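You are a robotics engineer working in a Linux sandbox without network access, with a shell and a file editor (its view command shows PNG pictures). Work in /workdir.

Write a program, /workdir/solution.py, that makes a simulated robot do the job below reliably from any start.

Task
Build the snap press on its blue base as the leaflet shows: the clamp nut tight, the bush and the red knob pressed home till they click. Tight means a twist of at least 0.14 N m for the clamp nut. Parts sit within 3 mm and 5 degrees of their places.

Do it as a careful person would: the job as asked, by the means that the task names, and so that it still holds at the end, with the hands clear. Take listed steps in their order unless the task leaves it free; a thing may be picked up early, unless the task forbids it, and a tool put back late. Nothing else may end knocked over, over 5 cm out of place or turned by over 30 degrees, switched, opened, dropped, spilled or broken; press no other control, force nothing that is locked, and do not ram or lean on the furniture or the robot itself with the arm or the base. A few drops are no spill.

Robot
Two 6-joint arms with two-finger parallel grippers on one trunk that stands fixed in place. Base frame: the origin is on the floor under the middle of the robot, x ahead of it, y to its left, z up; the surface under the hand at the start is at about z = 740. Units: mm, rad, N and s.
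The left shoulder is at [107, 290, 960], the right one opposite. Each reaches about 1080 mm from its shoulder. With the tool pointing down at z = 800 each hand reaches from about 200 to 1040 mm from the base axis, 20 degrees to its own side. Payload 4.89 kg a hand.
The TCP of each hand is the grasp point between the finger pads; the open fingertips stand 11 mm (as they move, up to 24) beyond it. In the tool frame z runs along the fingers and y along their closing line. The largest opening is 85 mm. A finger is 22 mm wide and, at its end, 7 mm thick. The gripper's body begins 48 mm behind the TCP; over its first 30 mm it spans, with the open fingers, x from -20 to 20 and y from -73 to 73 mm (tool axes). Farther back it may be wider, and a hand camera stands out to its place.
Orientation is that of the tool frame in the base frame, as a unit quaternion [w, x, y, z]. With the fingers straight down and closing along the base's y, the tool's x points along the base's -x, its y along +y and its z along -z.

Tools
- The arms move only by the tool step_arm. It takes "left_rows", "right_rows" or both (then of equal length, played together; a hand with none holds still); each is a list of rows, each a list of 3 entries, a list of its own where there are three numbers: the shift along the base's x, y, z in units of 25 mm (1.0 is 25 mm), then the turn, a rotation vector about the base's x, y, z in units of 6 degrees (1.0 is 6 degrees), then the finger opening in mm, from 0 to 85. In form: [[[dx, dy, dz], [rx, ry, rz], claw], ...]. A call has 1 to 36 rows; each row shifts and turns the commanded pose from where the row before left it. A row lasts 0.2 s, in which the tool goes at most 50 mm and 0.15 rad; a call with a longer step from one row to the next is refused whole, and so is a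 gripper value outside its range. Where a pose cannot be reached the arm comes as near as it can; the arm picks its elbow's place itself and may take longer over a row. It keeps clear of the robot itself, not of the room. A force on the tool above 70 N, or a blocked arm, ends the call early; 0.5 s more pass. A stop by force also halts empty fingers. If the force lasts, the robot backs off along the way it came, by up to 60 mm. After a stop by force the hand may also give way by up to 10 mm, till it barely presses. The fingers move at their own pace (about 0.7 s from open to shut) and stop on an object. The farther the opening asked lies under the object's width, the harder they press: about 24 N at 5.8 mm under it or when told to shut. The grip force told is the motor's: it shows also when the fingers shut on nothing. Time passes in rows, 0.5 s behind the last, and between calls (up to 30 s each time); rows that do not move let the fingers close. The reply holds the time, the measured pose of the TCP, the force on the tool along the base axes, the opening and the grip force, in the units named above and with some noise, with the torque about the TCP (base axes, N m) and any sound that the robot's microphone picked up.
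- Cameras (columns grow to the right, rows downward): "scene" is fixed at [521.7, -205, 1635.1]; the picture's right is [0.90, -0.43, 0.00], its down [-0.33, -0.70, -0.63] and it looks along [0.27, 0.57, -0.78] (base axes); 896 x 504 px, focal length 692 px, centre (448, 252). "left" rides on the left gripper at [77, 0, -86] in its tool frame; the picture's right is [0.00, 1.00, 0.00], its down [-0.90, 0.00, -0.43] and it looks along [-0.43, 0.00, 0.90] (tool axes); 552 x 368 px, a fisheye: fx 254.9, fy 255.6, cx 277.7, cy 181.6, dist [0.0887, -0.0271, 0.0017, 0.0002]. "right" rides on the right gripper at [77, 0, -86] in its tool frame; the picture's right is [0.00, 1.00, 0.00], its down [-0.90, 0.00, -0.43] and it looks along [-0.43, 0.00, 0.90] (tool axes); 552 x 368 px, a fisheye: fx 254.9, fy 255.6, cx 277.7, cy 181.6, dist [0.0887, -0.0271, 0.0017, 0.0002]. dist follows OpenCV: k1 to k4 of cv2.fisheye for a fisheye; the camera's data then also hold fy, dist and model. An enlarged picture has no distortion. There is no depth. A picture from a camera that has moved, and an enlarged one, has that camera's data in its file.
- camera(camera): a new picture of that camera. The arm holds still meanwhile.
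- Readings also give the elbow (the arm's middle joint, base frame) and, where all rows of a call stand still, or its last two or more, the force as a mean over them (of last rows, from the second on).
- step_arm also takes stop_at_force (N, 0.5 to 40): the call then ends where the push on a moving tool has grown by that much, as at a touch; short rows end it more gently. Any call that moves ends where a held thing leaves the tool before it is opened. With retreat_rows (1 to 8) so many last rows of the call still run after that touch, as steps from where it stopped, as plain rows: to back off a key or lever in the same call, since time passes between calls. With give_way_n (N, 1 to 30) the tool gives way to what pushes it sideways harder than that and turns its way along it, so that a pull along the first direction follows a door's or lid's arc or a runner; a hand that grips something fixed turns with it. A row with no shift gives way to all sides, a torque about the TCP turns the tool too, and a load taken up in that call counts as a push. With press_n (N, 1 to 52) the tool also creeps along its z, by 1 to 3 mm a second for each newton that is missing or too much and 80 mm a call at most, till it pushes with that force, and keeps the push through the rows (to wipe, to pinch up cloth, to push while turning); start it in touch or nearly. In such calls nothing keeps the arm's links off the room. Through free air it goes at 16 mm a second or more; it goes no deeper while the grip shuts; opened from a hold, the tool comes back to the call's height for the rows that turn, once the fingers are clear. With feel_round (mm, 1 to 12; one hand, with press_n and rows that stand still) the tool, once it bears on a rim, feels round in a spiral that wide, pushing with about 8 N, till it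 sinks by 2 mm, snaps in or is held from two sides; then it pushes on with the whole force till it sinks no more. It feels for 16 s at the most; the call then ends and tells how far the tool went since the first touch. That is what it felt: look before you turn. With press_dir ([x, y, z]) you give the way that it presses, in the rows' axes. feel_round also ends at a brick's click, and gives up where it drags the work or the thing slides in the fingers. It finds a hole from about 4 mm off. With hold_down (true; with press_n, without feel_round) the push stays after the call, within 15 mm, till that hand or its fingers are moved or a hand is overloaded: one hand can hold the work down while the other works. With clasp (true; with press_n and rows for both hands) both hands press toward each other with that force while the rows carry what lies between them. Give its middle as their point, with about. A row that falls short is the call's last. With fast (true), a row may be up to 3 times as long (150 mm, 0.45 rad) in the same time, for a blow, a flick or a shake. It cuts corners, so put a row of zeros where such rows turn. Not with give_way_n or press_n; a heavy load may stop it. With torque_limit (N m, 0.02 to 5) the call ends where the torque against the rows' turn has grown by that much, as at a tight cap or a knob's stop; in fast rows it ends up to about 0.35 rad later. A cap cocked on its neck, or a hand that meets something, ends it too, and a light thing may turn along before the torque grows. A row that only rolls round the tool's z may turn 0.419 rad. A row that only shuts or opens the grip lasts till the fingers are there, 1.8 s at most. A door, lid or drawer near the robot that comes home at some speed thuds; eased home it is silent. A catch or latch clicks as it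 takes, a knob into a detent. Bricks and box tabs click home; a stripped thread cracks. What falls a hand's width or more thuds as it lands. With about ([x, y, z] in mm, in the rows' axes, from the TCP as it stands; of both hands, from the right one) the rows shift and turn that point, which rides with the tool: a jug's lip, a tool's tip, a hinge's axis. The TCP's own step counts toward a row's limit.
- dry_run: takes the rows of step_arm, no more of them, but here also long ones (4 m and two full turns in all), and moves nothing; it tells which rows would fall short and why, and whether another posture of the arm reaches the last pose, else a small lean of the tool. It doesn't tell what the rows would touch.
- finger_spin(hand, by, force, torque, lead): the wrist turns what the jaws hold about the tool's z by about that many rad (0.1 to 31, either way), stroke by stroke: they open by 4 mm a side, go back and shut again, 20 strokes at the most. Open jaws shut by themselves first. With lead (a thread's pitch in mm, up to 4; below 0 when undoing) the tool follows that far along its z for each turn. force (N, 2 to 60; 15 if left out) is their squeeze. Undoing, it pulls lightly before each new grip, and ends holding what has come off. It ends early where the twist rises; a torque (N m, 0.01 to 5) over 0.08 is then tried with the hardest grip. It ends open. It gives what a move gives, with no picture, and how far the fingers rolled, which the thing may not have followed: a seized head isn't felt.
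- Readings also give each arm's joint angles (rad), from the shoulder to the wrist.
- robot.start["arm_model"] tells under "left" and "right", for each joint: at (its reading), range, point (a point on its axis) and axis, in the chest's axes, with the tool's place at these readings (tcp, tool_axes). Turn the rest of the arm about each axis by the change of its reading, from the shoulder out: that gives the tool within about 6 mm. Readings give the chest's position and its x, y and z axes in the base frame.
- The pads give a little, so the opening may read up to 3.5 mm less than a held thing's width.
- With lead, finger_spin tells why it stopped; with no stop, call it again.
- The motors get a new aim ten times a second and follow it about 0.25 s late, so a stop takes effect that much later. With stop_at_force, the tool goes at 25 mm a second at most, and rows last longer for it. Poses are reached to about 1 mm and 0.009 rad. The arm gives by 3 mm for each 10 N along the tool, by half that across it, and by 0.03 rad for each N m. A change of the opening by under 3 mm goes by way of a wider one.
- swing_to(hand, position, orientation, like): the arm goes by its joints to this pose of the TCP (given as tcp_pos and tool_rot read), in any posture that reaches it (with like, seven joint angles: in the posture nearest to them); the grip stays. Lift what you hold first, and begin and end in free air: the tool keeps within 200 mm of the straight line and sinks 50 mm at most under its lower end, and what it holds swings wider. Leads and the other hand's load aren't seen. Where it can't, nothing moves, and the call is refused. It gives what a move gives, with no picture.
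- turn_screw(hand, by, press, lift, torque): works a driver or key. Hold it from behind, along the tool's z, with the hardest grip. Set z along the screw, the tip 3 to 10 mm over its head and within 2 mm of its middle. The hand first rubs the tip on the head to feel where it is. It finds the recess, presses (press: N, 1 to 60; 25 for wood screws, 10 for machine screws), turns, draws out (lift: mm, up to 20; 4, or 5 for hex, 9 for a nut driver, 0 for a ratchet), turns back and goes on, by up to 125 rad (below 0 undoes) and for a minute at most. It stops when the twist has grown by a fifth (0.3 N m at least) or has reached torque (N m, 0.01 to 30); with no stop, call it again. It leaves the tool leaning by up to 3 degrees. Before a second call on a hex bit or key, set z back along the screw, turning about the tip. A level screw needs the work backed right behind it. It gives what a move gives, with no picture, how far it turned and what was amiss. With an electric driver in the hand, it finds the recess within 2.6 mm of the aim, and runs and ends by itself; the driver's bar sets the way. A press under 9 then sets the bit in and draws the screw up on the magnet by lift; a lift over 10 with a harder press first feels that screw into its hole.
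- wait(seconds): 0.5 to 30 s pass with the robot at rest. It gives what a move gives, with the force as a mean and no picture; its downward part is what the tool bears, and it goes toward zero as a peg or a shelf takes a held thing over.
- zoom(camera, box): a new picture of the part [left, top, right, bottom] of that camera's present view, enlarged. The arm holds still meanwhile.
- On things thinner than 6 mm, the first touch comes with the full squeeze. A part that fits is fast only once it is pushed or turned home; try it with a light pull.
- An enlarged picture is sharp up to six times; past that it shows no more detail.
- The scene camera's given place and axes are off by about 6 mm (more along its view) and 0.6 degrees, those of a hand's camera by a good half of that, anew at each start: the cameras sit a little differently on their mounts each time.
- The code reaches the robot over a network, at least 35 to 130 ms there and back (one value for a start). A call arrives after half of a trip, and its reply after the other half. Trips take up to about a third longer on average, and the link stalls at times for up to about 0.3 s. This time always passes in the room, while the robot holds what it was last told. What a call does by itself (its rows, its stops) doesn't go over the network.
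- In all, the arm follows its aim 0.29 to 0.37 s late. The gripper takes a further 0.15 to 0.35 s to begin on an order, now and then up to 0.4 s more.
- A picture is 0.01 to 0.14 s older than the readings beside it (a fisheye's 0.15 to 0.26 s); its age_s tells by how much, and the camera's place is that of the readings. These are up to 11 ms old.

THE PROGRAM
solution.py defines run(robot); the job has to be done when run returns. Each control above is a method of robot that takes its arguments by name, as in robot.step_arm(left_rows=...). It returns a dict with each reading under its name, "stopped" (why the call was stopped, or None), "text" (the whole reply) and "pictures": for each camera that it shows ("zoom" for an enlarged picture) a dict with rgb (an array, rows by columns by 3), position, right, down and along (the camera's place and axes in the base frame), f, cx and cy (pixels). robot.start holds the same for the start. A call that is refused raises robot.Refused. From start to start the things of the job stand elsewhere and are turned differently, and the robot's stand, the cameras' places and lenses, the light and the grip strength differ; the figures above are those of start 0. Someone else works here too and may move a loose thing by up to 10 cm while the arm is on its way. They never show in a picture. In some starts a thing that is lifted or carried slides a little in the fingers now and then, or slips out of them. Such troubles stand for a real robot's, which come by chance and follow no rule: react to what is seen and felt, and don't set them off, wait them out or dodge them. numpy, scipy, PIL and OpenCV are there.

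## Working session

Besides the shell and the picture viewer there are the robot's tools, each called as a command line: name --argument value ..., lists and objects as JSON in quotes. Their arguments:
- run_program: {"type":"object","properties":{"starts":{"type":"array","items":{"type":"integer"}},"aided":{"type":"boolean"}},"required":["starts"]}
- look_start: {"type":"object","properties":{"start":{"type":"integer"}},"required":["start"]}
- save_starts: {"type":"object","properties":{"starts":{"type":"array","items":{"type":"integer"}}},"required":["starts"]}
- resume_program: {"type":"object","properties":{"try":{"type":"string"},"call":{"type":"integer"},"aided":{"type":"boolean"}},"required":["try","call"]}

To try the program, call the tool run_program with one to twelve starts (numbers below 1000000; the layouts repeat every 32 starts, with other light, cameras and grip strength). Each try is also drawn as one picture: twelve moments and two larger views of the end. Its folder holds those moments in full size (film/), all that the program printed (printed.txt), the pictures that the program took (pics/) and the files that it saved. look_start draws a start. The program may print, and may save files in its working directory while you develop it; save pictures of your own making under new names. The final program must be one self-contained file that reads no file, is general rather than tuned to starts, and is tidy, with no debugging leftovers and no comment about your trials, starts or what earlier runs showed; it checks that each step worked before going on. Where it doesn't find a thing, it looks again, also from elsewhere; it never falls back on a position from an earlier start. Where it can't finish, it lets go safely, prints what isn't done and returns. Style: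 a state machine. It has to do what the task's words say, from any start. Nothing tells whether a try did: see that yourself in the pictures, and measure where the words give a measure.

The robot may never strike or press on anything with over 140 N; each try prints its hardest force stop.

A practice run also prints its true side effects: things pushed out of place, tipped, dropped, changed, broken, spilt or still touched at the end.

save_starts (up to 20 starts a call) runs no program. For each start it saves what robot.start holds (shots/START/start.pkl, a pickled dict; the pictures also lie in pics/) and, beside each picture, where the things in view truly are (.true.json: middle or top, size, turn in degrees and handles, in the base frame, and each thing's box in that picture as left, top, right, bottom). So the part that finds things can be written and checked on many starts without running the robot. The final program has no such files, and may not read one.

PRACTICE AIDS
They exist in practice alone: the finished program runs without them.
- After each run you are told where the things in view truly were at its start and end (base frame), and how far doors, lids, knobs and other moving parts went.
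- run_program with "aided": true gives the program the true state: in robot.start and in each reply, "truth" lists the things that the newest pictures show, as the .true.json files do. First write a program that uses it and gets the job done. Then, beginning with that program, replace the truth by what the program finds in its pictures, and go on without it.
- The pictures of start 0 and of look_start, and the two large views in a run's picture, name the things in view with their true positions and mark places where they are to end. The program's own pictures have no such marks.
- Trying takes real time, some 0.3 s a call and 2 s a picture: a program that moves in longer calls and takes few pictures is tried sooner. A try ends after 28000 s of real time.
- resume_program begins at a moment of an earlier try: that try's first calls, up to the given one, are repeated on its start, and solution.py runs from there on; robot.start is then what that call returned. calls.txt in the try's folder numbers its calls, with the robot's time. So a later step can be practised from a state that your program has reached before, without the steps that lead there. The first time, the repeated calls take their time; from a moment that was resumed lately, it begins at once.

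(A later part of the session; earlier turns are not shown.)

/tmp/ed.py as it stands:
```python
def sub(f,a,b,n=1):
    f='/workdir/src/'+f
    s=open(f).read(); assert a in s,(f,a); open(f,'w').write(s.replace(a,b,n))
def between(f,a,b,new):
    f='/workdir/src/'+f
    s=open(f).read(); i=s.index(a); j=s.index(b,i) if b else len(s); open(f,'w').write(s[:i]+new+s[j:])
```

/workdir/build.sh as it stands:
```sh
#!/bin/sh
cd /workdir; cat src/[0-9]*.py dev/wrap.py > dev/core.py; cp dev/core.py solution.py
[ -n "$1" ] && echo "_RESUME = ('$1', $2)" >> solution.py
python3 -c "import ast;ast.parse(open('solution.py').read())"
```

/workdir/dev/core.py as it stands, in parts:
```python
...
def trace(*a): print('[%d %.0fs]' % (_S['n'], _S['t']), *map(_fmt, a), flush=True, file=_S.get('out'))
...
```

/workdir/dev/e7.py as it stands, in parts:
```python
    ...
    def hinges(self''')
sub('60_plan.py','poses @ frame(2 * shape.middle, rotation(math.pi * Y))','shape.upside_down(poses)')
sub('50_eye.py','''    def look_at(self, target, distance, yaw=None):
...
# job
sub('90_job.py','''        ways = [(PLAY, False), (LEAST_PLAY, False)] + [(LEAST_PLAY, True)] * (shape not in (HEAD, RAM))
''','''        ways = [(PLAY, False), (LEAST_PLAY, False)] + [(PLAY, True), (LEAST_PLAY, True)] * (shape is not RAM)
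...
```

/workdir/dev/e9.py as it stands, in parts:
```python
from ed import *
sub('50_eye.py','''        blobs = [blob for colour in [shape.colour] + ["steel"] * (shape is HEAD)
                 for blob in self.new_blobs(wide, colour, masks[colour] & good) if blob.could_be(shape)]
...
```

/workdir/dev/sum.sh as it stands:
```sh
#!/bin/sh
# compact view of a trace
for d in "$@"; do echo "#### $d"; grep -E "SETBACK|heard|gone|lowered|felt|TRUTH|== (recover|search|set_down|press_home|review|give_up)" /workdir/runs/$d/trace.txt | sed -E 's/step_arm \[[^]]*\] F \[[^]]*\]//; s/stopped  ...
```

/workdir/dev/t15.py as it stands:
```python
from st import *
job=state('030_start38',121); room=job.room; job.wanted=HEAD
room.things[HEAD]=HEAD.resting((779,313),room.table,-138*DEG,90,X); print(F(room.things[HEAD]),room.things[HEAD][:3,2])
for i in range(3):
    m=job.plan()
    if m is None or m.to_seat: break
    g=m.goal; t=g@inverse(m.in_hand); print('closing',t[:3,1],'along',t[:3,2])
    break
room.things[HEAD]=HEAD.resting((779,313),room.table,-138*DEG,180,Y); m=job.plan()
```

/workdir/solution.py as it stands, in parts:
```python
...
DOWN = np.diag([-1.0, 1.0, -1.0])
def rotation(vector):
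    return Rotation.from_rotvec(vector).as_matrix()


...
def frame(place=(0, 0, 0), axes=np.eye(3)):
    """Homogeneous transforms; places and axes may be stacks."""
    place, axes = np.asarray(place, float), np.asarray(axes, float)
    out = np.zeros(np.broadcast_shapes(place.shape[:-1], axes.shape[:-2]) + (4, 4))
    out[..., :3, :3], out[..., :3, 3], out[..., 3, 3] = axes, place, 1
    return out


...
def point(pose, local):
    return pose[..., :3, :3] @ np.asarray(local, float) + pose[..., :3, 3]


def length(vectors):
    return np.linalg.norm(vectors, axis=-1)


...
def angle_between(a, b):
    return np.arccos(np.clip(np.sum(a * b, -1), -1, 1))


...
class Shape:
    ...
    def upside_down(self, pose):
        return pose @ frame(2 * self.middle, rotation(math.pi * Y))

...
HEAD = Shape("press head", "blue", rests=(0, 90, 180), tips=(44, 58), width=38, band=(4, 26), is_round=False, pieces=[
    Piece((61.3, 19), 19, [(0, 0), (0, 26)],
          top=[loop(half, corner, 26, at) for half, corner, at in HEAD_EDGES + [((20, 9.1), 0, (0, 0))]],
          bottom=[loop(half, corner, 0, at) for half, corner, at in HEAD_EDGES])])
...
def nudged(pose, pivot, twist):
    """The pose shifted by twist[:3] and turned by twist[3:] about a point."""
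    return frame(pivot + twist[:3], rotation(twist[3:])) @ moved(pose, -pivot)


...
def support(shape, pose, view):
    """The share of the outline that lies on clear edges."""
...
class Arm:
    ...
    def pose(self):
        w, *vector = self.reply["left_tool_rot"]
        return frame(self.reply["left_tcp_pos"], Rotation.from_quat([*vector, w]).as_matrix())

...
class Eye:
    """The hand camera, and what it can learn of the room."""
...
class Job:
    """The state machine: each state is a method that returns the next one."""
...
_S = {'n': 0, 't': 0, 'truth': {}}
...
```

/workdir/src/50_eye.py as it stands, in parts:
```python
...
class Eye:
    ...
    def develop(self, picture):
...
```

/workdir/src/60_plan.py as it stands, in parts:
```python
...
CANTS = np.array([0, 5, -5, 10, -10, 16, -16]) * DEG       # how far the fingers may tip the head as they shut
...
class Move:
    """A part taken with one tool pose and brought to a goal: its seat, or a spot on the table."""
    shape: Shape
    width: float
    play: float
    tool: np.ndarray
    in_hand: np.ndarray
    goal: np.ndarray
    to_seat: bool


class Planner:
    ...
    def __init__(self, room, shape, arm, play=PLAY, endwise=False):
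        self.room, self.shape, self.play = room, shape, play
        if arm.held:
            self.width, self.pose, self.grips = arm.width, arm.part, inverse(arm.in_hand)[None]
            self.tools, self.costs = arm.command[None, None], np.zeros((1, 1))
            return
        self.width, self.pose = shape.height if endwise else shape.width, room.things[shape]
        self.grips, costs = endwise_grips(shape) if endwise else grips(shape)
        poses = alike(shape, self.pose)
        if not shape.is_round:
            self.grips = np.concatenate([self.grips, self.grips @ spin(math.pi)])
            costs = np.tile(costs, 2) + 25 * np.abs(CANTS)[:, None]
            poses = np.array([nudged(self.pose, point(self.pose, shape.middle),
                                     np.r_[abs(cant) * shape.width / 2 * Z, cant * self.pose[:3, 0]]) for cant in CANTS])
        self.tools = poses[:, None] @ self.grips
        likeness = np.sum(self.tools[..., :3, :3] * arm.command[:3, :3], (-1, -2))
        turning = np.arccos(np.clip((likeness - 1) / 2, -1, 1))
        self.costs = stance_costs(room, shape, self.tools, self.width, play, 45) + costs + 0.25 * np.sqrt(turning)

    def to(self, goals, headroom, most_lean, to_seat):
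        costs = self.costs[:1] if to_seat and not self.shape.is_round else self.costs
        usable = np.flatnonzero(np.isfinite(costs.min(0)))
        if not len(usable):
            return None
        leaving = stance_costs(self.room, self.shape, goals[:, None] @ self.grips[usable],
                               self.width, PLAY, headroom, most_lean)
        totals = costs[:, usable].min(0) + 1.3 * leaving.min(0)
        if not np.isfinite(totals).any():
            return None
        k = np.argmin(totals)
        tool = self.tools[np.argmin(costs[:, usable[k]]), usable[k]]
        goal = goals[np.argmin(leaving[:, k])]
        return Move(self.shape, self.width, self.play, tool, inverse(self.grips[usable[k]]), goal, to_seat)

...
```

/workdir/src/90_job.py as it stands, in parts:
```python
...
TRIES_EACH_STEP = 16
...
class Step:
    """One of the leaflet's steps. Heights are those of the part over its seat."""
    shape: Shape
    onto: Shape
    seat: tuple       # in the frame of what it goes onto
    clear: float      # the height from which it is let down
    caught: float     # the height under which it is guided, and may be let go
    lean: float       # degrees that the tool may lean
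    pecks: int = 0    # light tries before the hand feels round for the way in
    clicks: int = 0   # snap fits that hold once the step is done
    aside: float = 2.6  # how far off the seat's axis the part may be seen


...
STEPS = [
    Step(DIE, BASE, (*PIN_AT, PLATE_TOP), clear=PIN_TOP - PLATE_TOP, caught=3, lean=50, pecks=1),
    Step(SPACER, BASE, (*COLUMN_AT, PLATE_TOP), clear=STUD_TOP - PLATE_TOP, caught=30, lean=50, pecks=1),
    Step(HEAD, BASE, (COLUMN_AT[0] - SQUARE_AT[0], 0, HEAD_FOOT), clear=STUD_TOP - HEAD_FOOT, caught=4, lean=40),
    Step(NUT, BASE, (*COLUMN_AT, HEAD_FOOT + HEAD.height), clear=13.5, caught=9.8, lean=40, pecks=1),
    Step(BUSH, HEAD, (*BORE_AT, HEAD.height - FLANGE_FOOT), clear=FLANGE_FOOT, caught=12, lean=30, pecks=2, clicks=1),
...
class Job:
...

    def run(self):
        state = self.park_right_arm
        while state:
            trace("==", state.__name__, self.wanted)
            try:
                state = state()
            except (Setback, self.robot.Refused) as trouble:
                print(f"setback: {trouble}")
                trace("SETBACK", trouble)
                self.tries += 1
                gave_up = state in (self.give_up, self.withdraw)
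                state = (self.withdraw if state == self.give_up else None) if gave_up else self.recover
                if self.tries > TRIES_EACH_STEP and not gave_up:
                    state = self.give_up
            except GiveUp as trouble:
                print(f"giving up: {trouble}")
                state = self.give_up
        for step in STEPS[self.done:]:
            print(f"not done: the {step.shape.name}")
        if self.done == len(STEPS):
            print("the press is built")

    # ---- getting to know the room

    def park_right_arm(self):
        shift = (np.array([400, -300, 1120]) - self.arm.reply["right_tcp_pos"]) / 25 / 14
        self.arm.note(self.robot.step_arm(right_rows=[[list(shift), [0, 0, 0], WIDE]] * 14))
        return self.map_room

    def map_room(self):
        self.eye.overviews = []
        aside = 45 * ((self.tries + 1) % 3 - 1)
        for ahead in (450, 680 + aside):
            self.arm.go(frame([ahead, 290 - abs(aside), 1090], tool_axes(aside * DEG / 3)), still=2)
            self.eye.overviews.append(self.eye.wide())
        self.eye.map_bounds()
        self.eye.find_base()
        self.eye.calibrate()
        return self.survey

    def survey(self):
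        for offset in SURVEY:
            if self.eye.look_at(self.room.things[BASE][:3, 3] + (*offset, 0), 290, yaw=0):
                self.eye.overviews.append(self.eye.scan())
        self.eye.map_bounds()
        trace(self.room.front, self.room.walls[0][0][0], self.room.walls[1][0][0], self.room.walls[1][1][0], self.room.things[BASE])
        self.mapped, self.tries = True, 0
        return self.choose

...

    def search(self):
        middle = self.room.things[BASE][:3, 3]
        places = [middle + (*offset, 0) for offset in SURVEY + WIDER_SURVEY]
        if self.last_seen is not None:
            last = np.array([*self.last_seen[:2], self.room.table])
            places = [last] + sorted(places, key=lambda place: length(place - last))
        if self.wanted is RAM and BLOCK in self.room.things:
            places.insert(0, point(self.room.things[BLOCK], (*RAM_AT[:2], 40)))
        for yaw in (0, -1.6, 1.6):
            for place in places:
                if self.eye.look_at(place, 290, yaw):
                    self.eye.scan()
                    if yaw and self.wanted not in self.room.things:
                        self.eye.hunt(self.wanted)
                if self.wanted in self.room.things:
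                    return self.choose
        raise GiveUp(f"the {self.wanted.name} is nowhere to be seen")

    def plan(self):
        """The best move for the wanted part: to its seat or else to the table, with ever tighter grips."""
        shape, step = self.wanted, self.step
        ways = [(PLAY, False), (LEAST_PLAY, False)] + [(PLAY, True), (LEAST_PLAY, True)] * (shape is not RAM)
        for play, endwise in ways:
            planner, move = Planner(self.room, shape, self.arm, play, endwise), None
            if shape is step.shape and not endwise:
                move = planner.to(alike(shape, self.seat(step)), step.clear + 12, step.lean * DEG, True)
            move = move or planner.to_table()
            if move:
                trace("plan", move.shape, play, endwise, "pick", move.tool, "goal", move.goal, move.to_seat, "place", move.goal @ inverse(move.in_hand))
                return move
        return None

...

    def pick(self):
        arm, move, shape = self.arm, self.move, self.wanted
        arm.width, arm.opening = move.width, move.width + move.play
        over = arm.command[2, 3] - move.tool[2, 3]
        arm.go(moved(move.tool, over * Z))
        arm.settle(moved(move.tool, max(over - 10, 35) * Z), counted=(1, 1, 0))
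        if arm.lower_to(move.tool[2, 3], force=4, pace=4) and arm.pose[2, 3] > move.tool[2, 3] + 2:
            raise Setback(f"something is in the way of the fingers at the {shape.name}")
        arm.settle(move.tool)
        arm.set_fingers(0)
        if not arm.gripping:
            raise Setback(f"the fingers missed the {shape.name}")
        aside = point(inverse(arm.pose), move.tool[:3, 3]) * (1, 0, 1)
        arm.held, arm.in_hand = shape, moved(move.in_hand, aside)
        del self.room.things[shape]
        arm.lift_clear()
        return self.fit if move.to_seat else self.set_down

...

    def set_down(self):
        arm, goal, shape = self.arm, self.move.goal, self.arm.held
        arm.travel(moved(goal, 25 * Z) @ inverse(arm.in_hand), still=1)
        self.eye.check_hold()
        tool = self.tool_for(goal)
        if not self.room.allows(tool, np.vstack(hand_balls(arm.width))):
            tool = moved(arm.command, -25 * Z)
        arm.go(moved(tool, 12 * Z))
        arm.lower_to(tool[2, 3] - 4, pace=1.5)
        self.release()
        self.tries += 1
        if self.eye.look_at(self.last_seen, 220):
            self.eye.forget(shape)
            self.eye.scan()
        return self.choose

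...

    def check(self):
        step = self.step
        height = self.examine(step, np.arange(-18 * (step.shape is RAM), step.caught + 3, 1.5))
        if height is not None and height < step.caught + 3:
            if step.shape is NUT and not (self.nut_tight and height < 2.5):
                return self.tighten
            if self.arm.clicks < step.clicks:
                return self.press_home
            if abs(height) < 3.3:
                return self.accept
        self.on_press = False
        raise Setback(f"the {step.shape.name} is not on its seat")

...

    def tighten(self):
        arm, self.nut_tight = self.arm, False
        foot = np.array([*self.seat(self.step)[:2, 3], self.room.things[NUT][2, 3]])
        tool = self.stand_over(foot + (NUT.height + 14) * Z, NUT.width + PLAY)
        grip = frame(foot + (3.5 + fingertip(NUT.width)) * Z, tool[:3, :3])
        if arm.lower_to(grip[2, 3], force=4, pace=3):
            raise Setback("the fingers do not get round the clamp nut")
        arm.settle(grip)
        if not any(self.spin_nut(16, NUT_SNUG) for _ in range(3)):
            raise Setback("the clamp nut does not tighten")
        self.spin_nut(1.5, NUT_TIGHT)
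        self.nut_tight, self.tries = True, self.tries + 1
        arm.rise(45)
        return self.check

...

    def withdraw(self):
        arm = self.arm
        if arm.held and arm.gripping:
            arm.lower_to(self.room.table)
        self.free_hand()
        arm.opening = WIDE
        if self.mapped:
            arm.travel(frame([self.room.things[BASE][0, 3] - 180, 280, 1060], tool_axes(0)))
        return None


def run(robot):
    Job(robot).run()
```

resume_program --try "030_start38" --call 121 --aided true

```text
start 38: the program ran to its end; ended at 1041 s after 352 calls; force stops 0; side effects: none; picture: runs/031_start38/film.png
truly, at the start (base frame, mm): lower die middle [648.0, 237.0, 748.0], turned 148.0 degrees; column spacer middle [708.0, 158.0, 763.0], turned 112.0 degrees; press head middle [756.0, 255.0, 753.0], turned 31.0 degrees; return spring middle [456.0, 300.0, 755.0], turned -143.0 degrees; press ram middle [604.0, 529.0, 795.0], turned -55.0 degrees; clamp nut middle [565.0, 332.0, 748.0], turned -41.0 degrees; guide bush middle [581.0, 220.0, 754.0], turned -8.0 degrees; palm knob middle [745.0, 497.0, 755.0], turned 142.0 degrees; ram block middle [624.0, 544.0, 757.0], turned 35.0 degrees; form slice middle [568.0, -3.0, 750.0], turned -97.0 degrees; form neck middle [622.0, 82.0, 759.0], turned -90.0 degrees; form slice middle [567.0, -123.0, 750.0], turned -91.0 degrees; form slice middle [672.0, -3.0, 750.0], turned -90.0 degrees; form slice middle [678.0, -123.0, 750.0], turned -84.0 degrees
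truly, at the end (base frame, mm): lower die middle [677.0, 397.0, 764.0], turned 134.0 degrees; column spacer middle [677.0, 312.0, 779.0], turned -163.0 degrees; press head middle [677.0, 355.0, 814.0], turned -90.0 degrees; return spring middle [678.0, 398.0, 851.0], turned -85.0 degrees; press ram middle [677.0, 397.0, 839.0], turned -83.0 degrees; clamp nut middle [677.0, 312.0, 836.0], turned -39.0 degrees; guide bush middle [677.0, 397.0, 821.0], turned 60.0 degrees; palm knob middle [677.0, 398.0, 891.0], turned -45.0 degrees; form neck middle [622.0, 82.0, 759.0], turned -90.0 degrees; column collar middle [557.0, -218.0, 745.0], turned -90.0 degrees; ram block middle [624.0, 545.0, 757.0], turned 36.0 degrees; form slice middle [568.0, -3.0, 750.0], turned -97.0 degrees; neck disc middle [732.0, 82.0, 744.0], turned -90.0 degrees; form slice middle [567.0, -123.0, 750.0], turned -91.0 degrees
setback: the press ram left the fingers
setback: the palm knob left the fingers
the press is built
real 707 cpu 112
```

```bash
cd /workdir; grep -v "step_arm" runs/031_start38/trace.txt | sed -n '1,/accept press head/p' | cut -c1-220; dev/sum.sh 031_start38 | tail -22 | cut -c1-150; ls runs/031_start38/*.pkl
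```

```text
[121 0s] == choose press head
[121 0s] == search press head
[124 243s] identify blue [776.66 306.48 752.58] 3459.96 press head <787.5 303.5 759.5 t90.0 y-138> 0.83
[124 243s] == choose press head
[124 243s] == approach press head
[126 248s] label <787.5 303.5 759.5 t90.0 y-138> 1.00
[126 248s] plan press head 14.00 True pick <778.8 313.1 789.0 t180.0 y-138> goal <472.3 429.2 753.8 t44.0 y150> False place <466.2 418.7 783.6 t134.0 y150>
[128 252s] confirm press head <787.4 302.9 759.5 t90.0 y-138> 0.91 [-0.05 -0.52  0.  ]
[129 252s] plan press head 14.00 True pick <778.7 312.6 789.0 t180.0 y-138> goal <472.3 429.2 753.8 t44.0 y150> False place <466.2 418.7 783.6 t134.0 y150>
[129 252s] == pick press head
[140 266s] == set_down press head
[142 273s] in hand press head <473.2 427.2 777.6 t44.3 y149> 0.70 level/closing/up [ 0.95  0.01 -1.52] swing -1.20 [0.63 0.62 0.63 0.63 0.63 0.7  0.7  0.7 ]
[150 285s] identify blue [470.96 425.63 752.58] 3749.02 press head <471.7 426.0 740.5 t0.0 y151> 0.88
[150 285s] == choose press head
[150 285s] == approach press head
[150 285s] plan press head 14.00 False pick <485.7 418.2 766.8 t180.0 y151> goal <676.8 354.6 802.6 t0.0 y90> True place <676.9 338.6 829.0 t180.0 y90>
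[152 291s] confirm press head <471.7 426.1 740.3 t0.1 y151> 0.88 [ 0.08  0.13 -0.16]
[153 291s] plan press head 14.00 False pick <485.8 418.3 766.7 t179.9 y151> goal <676.8 354.6 802.6 t0.0 y90> True place <676.9 338.6 829.0 t180.0 y90>
[153 291s] == pick press head
[165 308s] == fit press head
[167 312s] in hand press head <676.3 351.6 853.8 t0.2 y90> 0.74 level/closing/up [-0.   -0.03 -0.62] swing 0.00 [0.74 0.74 0.69 0.69 0.69 0.63 0.65 0.65]
[171 319s] lowered 21.99 [ 0.33  0.47 -0.  ]
[172 323s] felt -0.94 [-0.15  0.03 -0.88]
[174 325s] == check press head
[178 332s] measure press head <677.1 354.2 800.9 t1.2 y90> 0.78 off [ 0.22 -0.31 -1.64]
[178 332s] == accept press head
[198 369s] lowered 8.24 [-0.41 -0.08 0. ]
[247 633s] == set_down guide bush
[279 687s] lowered 19.95 [ 0.02 0.25 -0.01]
[284 692s] lowered 19.66 [ 0.32 -0.74 0.02]
[289 697s] lowered 19.35 [-0.38 -0.13 0. ]
[290 700s] gap 26.90 ['the left tool went since the first touch: [0.1, -0.4, -0.8]', 'heard: snap', ' it sank and bears again, or is held from two sid
[290 700s] felt 1.95 [-0.25 -0.27 1.95]
[317 752s] lowered -0.89 [ 0.32 -0.24 0.01]
[333 784s] SETBACK the press ram left the fingers
[333 784s] == recover press ram
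[337 790s] == search press ram
[357 833s] lowered -0.65 [ 0.09 -0.03 0. ]
[381 876s] gap 0.10 ['heard: thud', ' the held thing left the tool']
[381 876s] SETBACK the palm knob left the fingers
[381 876s] == recover palm knob
[384 880s] == review palm knob
[388 888s] == search palm knob
[407 923s] == set_down palm knob
[433 976s] == set_down palm knob
[464 1025s] gap 43.30 ['heard: snap', ' TOUCH']
[464 1025s] lowered 1.25 [-0.14 -0.52 0.02]
[473 1041s] TRUTH [('die', [677.0, 397.0, 764.0], 0), ('spacer', [677.0, 312.0, 779.0], 0), ('head', [677.0, 355.0, 814.0], 1), ('spring', [678.0, 398
runs/031_start38/log.pkl
runs/031_start38/state121.pkl
runs/031_start38/state124.pkl
runs/031_start38/state150.pkl
runs/031_start38/state178.pkl
runs/031_start38/state226.pkl
runs/031_start38/state256.pkl
runs/031_start38/state296.pkl
runs/031_start38/state323.pkl
runs/031_start38/state337.pkl
runs/031_start38/state340.pkl
runs/031_start38/state363.pkl
runs/031_start38/state388.pkl
runs/031_start38/state391.pkl
runs/031_start38/state417.pkl
runs/031_start38/state442.pkl
runs/031_start38/state470.pkl
```

```bash
cd /workdir && ./build.sh 030_start38 121 && cat >> solution.py <<'EOF'
_fl = Eye.find_label
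def find_label(self):
    _fl(self)
    if not _S.get('wrong'): self.room.things[HEAD] = HEAD.upside_down(self.room.things[HEAD]); _S['wrong'] = 1
Eye.find_label = find_label
_acc = Job.accept
def accept(self): _acc(self); return None
Job.accept = accept
EOF
```

```text
(no output)
```

resume_program --try "030_start38" --call 121 --aided true

```text
start 38: the program ran to its end; ended at 375 s after 82 calls; force stops 0; side effects: none; picture: runs/032_start38/film.png
truly, at the start (base frame, mm): lower die middle [648.0, 237.0, 748.0], turned 148.0 degrees; column spacer middle [708.0, 158.0, 763.0], turned 112.0 degrees; press head middle [756.0, 255.0, 753.0], turned 31.0 degrees; return spring middle [456.0, 300.0, 755.0], turned -143.0 degrees; press ram middle [604.0, 529.0, 795.0], turned -55.0 degrees; clamp nut middle [565.0, 332.0, 748.0], turned -41.0 degrees; guide bush middle [581.0, 220.0, 754.0], turned -8.0 degrees; palm knob middle [745.0, 497.0, 755.0], turned 142.0 degrees; ram block middle [624.0, 544.0, 757.0], turned 35.0 degrees; form slice middle [568.0, -3.0, 750.0], turned -97.0 degrees; form neck middle [622.0, 82.0, 759.0], turned -90.0 degrees; form slice middle [567.0, -123.0, 750.0], turned -91.0 degrees; form slice middle [672.0, -3.0, 750.0], turned -90.0 degrees; form slice middle [678.0, -123.0, 750.0], turned -84.0 degrees
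truly, at the end (base frame, mm): lower die middle [677.0, 397.0, 764.0], turned 134.0 degrees; column spacer middle [677.0, 312.0, 779.0], turned -163.0 degrees; press head middle [677.0, 355.0, 815.0], turned -90.0 degrees; return spring middle [456.0, 300.0, 755.0], turned -143.0 degrees; press ram middle [604.0, 529.0, 795.0], turned -55.0 degrees; clamp nut middle [565.0, 332.0, 748.0], turned -41.0 degrees; guide bush middle [581.0, 220.0, 754.0], turned -8.0 degrees; palm knob middle [745.0, 497.0, 755.0], turned 142.0 degrees; ram block middle [624.0, 544.0, 757.0], turned 35.0 degrees; snap press leaflet middle [953.0, 360.0, 873.0], turned -90.0 degrees; neck disc middle [732.0, 82.0, 744.0], turned -90.0 degrees; form neck middle [622.0, 82.0, 759.0], turned -90.0 degrees; form slice middle [672.0, -3.0, 750.0], turned -90.0 degrees; form slice middle [786.0, -3.0, 750.0], turned -83.0 degrees; form slice middle [568.0, -3.0, 750.0], turned -97.0 degrees; column collar middle [557.0, -218.0, 745.0], turned -90.0 degrees
not done: the clamp nut
not done: the guide bush
not done: the return spring
not done: the press ram
not done: the palm knob
real 124 cpu 16
```

```bash
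cd /workdir; grep -E -v "step_arm.*\[' ?TOUCH'\]|== " runs/032_start38/trace.txt | cut -c1-200 | head -60
```

```text
[124 243s] identify blue [776.65 306.66 752.58] 3480.77 press head <787.3 303.4 759.5 t90.0 y-138> 0.83
[126 248s] label <787.3 303.4 759.5 t90.0 y-138> 1.00
[126 248s] plan press head 14.00 True pick <778.6 313.1 789.0 t180.0 y-138> goal <484.6 432.5 753.8 t44.0 y-120> False place <495.2 426.4 783.6 t134.0 y60>
[128 252s] confirm press head <770.0 322.3 759.5 t90.0 y42> 0.90 [ 0.06 -0.43 -0.01]
[129 252s] plan press head 14.00 True pick <778.7 312.7 789.0 t180.0 y-138> goal <484.6 432.5 753.8 t44.0 y-120> False place <495.2 426.4 783.6 t134.0 y60>
[142 275s] in hand press head <481.6 430.6 777.1 t44.2 y-119> 0.71 level/closing/up [ 0.71 -0.04 -1.51] swing -1.23 [0.69 0.69 0.69 0.69 0.68 0.71 0.71 0.71]
[144 279s]     step_arm [494.7, 424.3, 783.9] F [0.0, 0.5, -1.9] gap 26.20 ['stopped in row 11 (left hand): TOUCH']
[150 286s] identify blue [485.41 430.46 752.58] 4623.03 press head <485.2 430.6 766.5 t180.0 y59> 0.87
[150 286s] plan press head 14.00 False pick <455.9 382.1 762.3 t120.0 y59> goal <471.3 427.5 792.6 t58.0 y60> False place <458.1 404.6 842.9 t118.0 y-120>
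[152 293s] confirm press head <485.1 430.2 766.4 t180.0 y59> 0.86 [-0.17 -0.37 -0.15]
[153 293s] plan press head 14.00 False pick <455.6 381.8 762.2 t120.0 y59> goal <471.3 427.5 792.6 t58.0 y60> False place <458.1 404.6 842.9 t118.0 y-120>
[169 319s] in hand press head <468.7 428.3 817.1 t58.5 y60> 0.73 level/closing/up [1.91 0.07 0.11] swing 0.44 [0.71 0.71 0.7  0.7  0.7  0.72 0.73 0.71]
[171 323s]     step_arm [454.0, 402.0, 842.5] F [-0.2, 0.8, -3.4] gap 37.90 ['stopped in row 11 (left hand): TOUCH']
[176 329s] identify blue [451.16 413.82 752.58] 3945.81 press head <451.6 414.2 740.5 t0.0 y60> 0.84
[176 329s] plan press head 14.00 False pick <443.5 400.4 766.9 t180.0 y-120> goal <676.8 354.6 802.6 t0.0 y90> True place <676.9 338.6 829.0 t180.0 y-90>
[178 335s] confirm press head <451.3 414.2 740.3 t0.1 y60> 0.85 [-0.23  0.02 -0.19]
[179 335s] plan press head 14.00 False pick <443.3 400.4 766.7 t179.9 y-120> goal <676.8 354.6 802.6 t0.0 y90> True place <676.9 338.6 829.0 t180.0 y-90>
[193 356s] in hand press head <673.5 350.9 851.2 t0.1 y90> 0.74 level/closing/up [ 0.    0.03 -0.17] swing 0.00 [0.74 0.74 0.7  0.7  0.7  0.66 0.67 0.66]
[197 365s]     step_arm [677.1, 337.6, 831.2] F [0.9, 0.0, -3.2] gap 37.90 ['stopped in row 23 (left hand): TOUCH']
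[197 365s] lowered 2.08 [ 0.22 -0.56  0.  ]
[203 374s] measure press head <676.8 354.3 801.3 t1.1 y90> 0.76 off [-0.09 -0.25 -1.29]
[203 374s] TRUTH [('die', [677.0, 397.0, 764.0], 0), ('spacer', [677.0, 312.0, 779.0], 0), ('head', [677.0, 355.0, 815.0], 1), ('spring', [456.0, 300.0, 755.0], 0), ('ram', [604.0, 529.0, 795.0], 0), 
```

```bash
cd /workdir && cat > final.sh <<'EOF'
#!/bin/sh
cd /workdir; cat src/[0-9]*.py | grep -v '^ *trace(' > ${1:-solution.py}
python3 -c "import ast;ast.parse(open('${1:-solution.py}').read())"
EOF
chmod +x final.sh; ./final.sh /tmp/final.py; awk 'length>120{print FILENAME": "FNR": "length": "$0}' /tmp/final.py; wc /tmp/final.py; python3 - <<'EOF'
import ast,re,collections
s=open('/tmp/final.py').read(); t=ast.parse(s)
words=collections.Counter(re.findall(r'[A-Za-z_]\w*',s))
for n in ast.walk(t):
    names=[]
    if isinstance(n,(ast.FunctionDef,ast.ClassDef)): names=[n.name]
    elif isinstance(n,ast.Name) and isinstance(n.ctx,ast.Store): names=[n.id]
    elif isinstance(n,ast.Attribute) and isinstance(n.ctx,ast.Store): names=[n.attr]
    elif isinstance(n,ast.alias): names=[n.asname or n.name]
    for k in names:
        if words[k]<2: print('unused',k,n.lineno)
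for f in ast.walk(t):
    if isinstance(f,ast.FunctionDef):
        st={n.id for n in ast.walk(f) if isinstance(n,ast.Name) and isinstance(n.ctx,ast.Store)}|{a.arg for a in f.args.args}
        ld={n.id for n in ast.walk(f) if isinstance(n,ast.Name) and isinstance(n.ctx,ast.Load)}
        if st-ld-{'_','self'}: print(f.name,st-ld-{'_','self'})
attrs=collections.Counter(n.attr for n in ast.walk(t) if isinstance(n,ast.Attribute) and isinstance(n.ctx,ast.Load))
for n in ast.walk(t):
    if isinstance(n,ast.Attribute) and isinstance(n.ctx,ast.Store) and not attrs[n.attr]: print('attr',n.attr)
    if isinstance(n,ast.AnnAssign) and not attrs[n.target.id]: print('field',n.target.id)
EOF
grep -n "move.shape\|\.scan()" /tmp/final.py
```

```text
/tmp/final.py: 901: 125:         return self.develop(self.robot.zoom(camera="left", box=[u - half, v - half, u + half, v + half])["pictures"]["zoom"])
/tmp/final.py: 1169: 123:                 far = 0.004 * length(point(pose, pad) - point(guess, pad)) + 0.1 * angle_between(pose[:3, 2], guess[:3, 2])
/tmp/final.py: 1268: 123:     tools = frame(band.mean(0), rotation(pitch[:, None] * Y) @ DOWN) @ frame(-np.outer(side, X) - np.outer(tip - depth, Z))
/tmp/final.py: 1343: 121:                                      np.r_[abs(cant) * shape.width / 2 * Z, cant * self.pose[:3, 0]]) for cant in CANTS])
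 1819 10768 89960 /tmp/final.py
1488:                self.eye.overviews.append(self.eye.scan())
1521:                    self.eye.scan()
1566:            eye.scan()
1628:            self.eye.scan()
```

```bash
cd /workdir/dev && cat > e10.py <<'EOF'
from ed import *
sub('50_eye.py','''        return self.develop(self.robot.zoom(camera="left", box=[u - half, v - half, u + half, v + half])["pictures"]["zoom"])
''','''        reply = self.robot.zoom(camera="left", box=[u - half, v - half, u + half, v + half])
        return self.develop(reply["pictures"]["zoom"])
''')
sub('50_eye.py','''                far = 0.004 * length(point(pose, pad) - point(guess, pad)) + 0.1 * angle_between(pose[:3, 2], guess[:3, 2])
                fits.append((support(shape, pose, view) - doubt - far, pose))
''','''                slid, tipped = length(point(pose, pad) - point(guess, pad)), angle_between(pose[:3, 2], guess[:3, 2])
                fits.append((support(shape, pose, view) - doubt - 0.004 * slid - 0.1 * tipped, pose))
''')
sub('60_plan.py','''    tools = frame(band.mean(0), rotation(pitch[:, None] * Y) @ DOWN) @ frame(-np.outer(side, X) - np.outer(tip - depth, Z))
''','''    pitched = frame(band.mean(0), rotation(pitch[:, None] * Y) @ DOWN)
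    tools = pitched @ frame(-np.outer(side, X) - np.outer(tip - depth, Z))
''')
sub('60_plan.py','''            poses = np.array([nudged(self.pose, point(self.pose, shape.middle),
                                     np.r_[abs(cant) * shape.width / 2 * Z, cant * self.pose[:3, 0]]) for cant in CANTS])
''','''            twists = [np.r_[abs(cant) * shape.width / 2 * Z, cant * self.pose[:3, 0]] for cant in CANTS]
            poses = np.array([nudged(self.pose, point(self.pose, shape.middle), twist) for twist in twists])
''')
sub('60_plan.py','''    shape: Shape
    width: float
''','''    width: float
''')
sub('60_plan.py','Move(self.shape, self.width','Move(self.width')
sub('60_plan.py','''    def to(self, goals, headroom, most_lean, to_seat):
''','''    def to(self, goals, headroom, most_lean, to_seat):
        """The cheapest move to one of the goals, or None."""
''')
sub('90_job.py','trace("plan", move.shape,','trace("plan", shape,')
between('90_job.py','    def run(self):','    # ---- getting to know','''    def run(self):
        state = self.park_right_arm
        while state:
            trace("==", state.__name__, self.wanted)
            try:
                state = state()
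            except (Setback, self.robot.Refused) as trouble:
                print(f"setback: {trouble}")
                trace("SETBACK", trouble)
                state = self.after_setback(state)
            except GiveUp as trouble:
                print(f"giving up: {trouble}")
                state = self.give_up
        for step in STEPS[self.done:]:
            print(f"not done: the {step.shape.name}")
        if self.done == len(STEPS):
            print("the press is built")

    def after_setback(self, state):
        self.tries += 1
        if state == self.withdraw:
            return None
        if state == self.give_up:
            return self.withdraw
        return self.recover if self.tries <= TRIES_EACH_STEP else self.give_up

''')
sub('90_job.py','''    def search(self):
''','''    def search(self):
        """Looks round, nearest first where the part was last seen; then again from two other sides."""
''')
sub('90_job.py','''    def pick(self):
''','''    def pick(self):
        """Feels its way down round the part, shuts the fingers, checks their gap and lifts."""
''')
sub('90_job.py','''    def set_down(self):
''','''    def set_down(self):
        """Leaves the held part on the table, to be gripped anew, and looks how it has come to lie."""
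''')
sub('90_job.py','''    def check(self):
''','''    def check(self):
        """A step is done once its part is seen on its seat, and is tight or has clicked where it has to."""
''')
sub('90_job.py','''    def tighten(self):
''','''    def tighten(self):
        """Runs the nut down its thread till the twist rises, then turns it on to the final torque."""
''')
sub('90_job.py','''    def map_room(self):
''','''    def map_room(self):
        """Finds the table's bounds and the base from high up; each new try looks from elsewhere."""
''')
sub('90_job.py','''    def survey(self):
''','''    def survey(self):
        """Finds the parts round the base."""
''')
sub('90_job.py','''    def withdraw(self):
''','''    def withdraw(self):
        """Takes the open hand clear of the press."""
''')
EOF
python3 e10.py; cd ..; ./build.sh; ./final.sh /tmp/final.py; awk 'length>120' /tmp/final.py | wc -l; sed -n '/^def run/,$p' /tmp/final.py; cd dev; python3 t15.py | cut -c1-100; cd ..; tail -1 solution.py | cut -c1-80
```

```text
0
def run(robot):
    Job(robot).run()
<787.7 303.3 759.6 t90.0 y-138> [-0.67  0.74  0.  ]
[0 0s] plan press head 14.00 True pick <779.0 313.0 789.1 t180.0 y-138> goal <472.3 429.2 753.8 t44.
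closing [0.35 0.6  0.72] along [ 0.36  0.62 -0.69]
[0 0s] plan press head 14.00 False pick <767.1 302.3 766.0 t180.0 y-138> goal <476.8 437.1 766.6 t18
            _pk.dump(spy.log, open('log.pkl', 'wb'))
```

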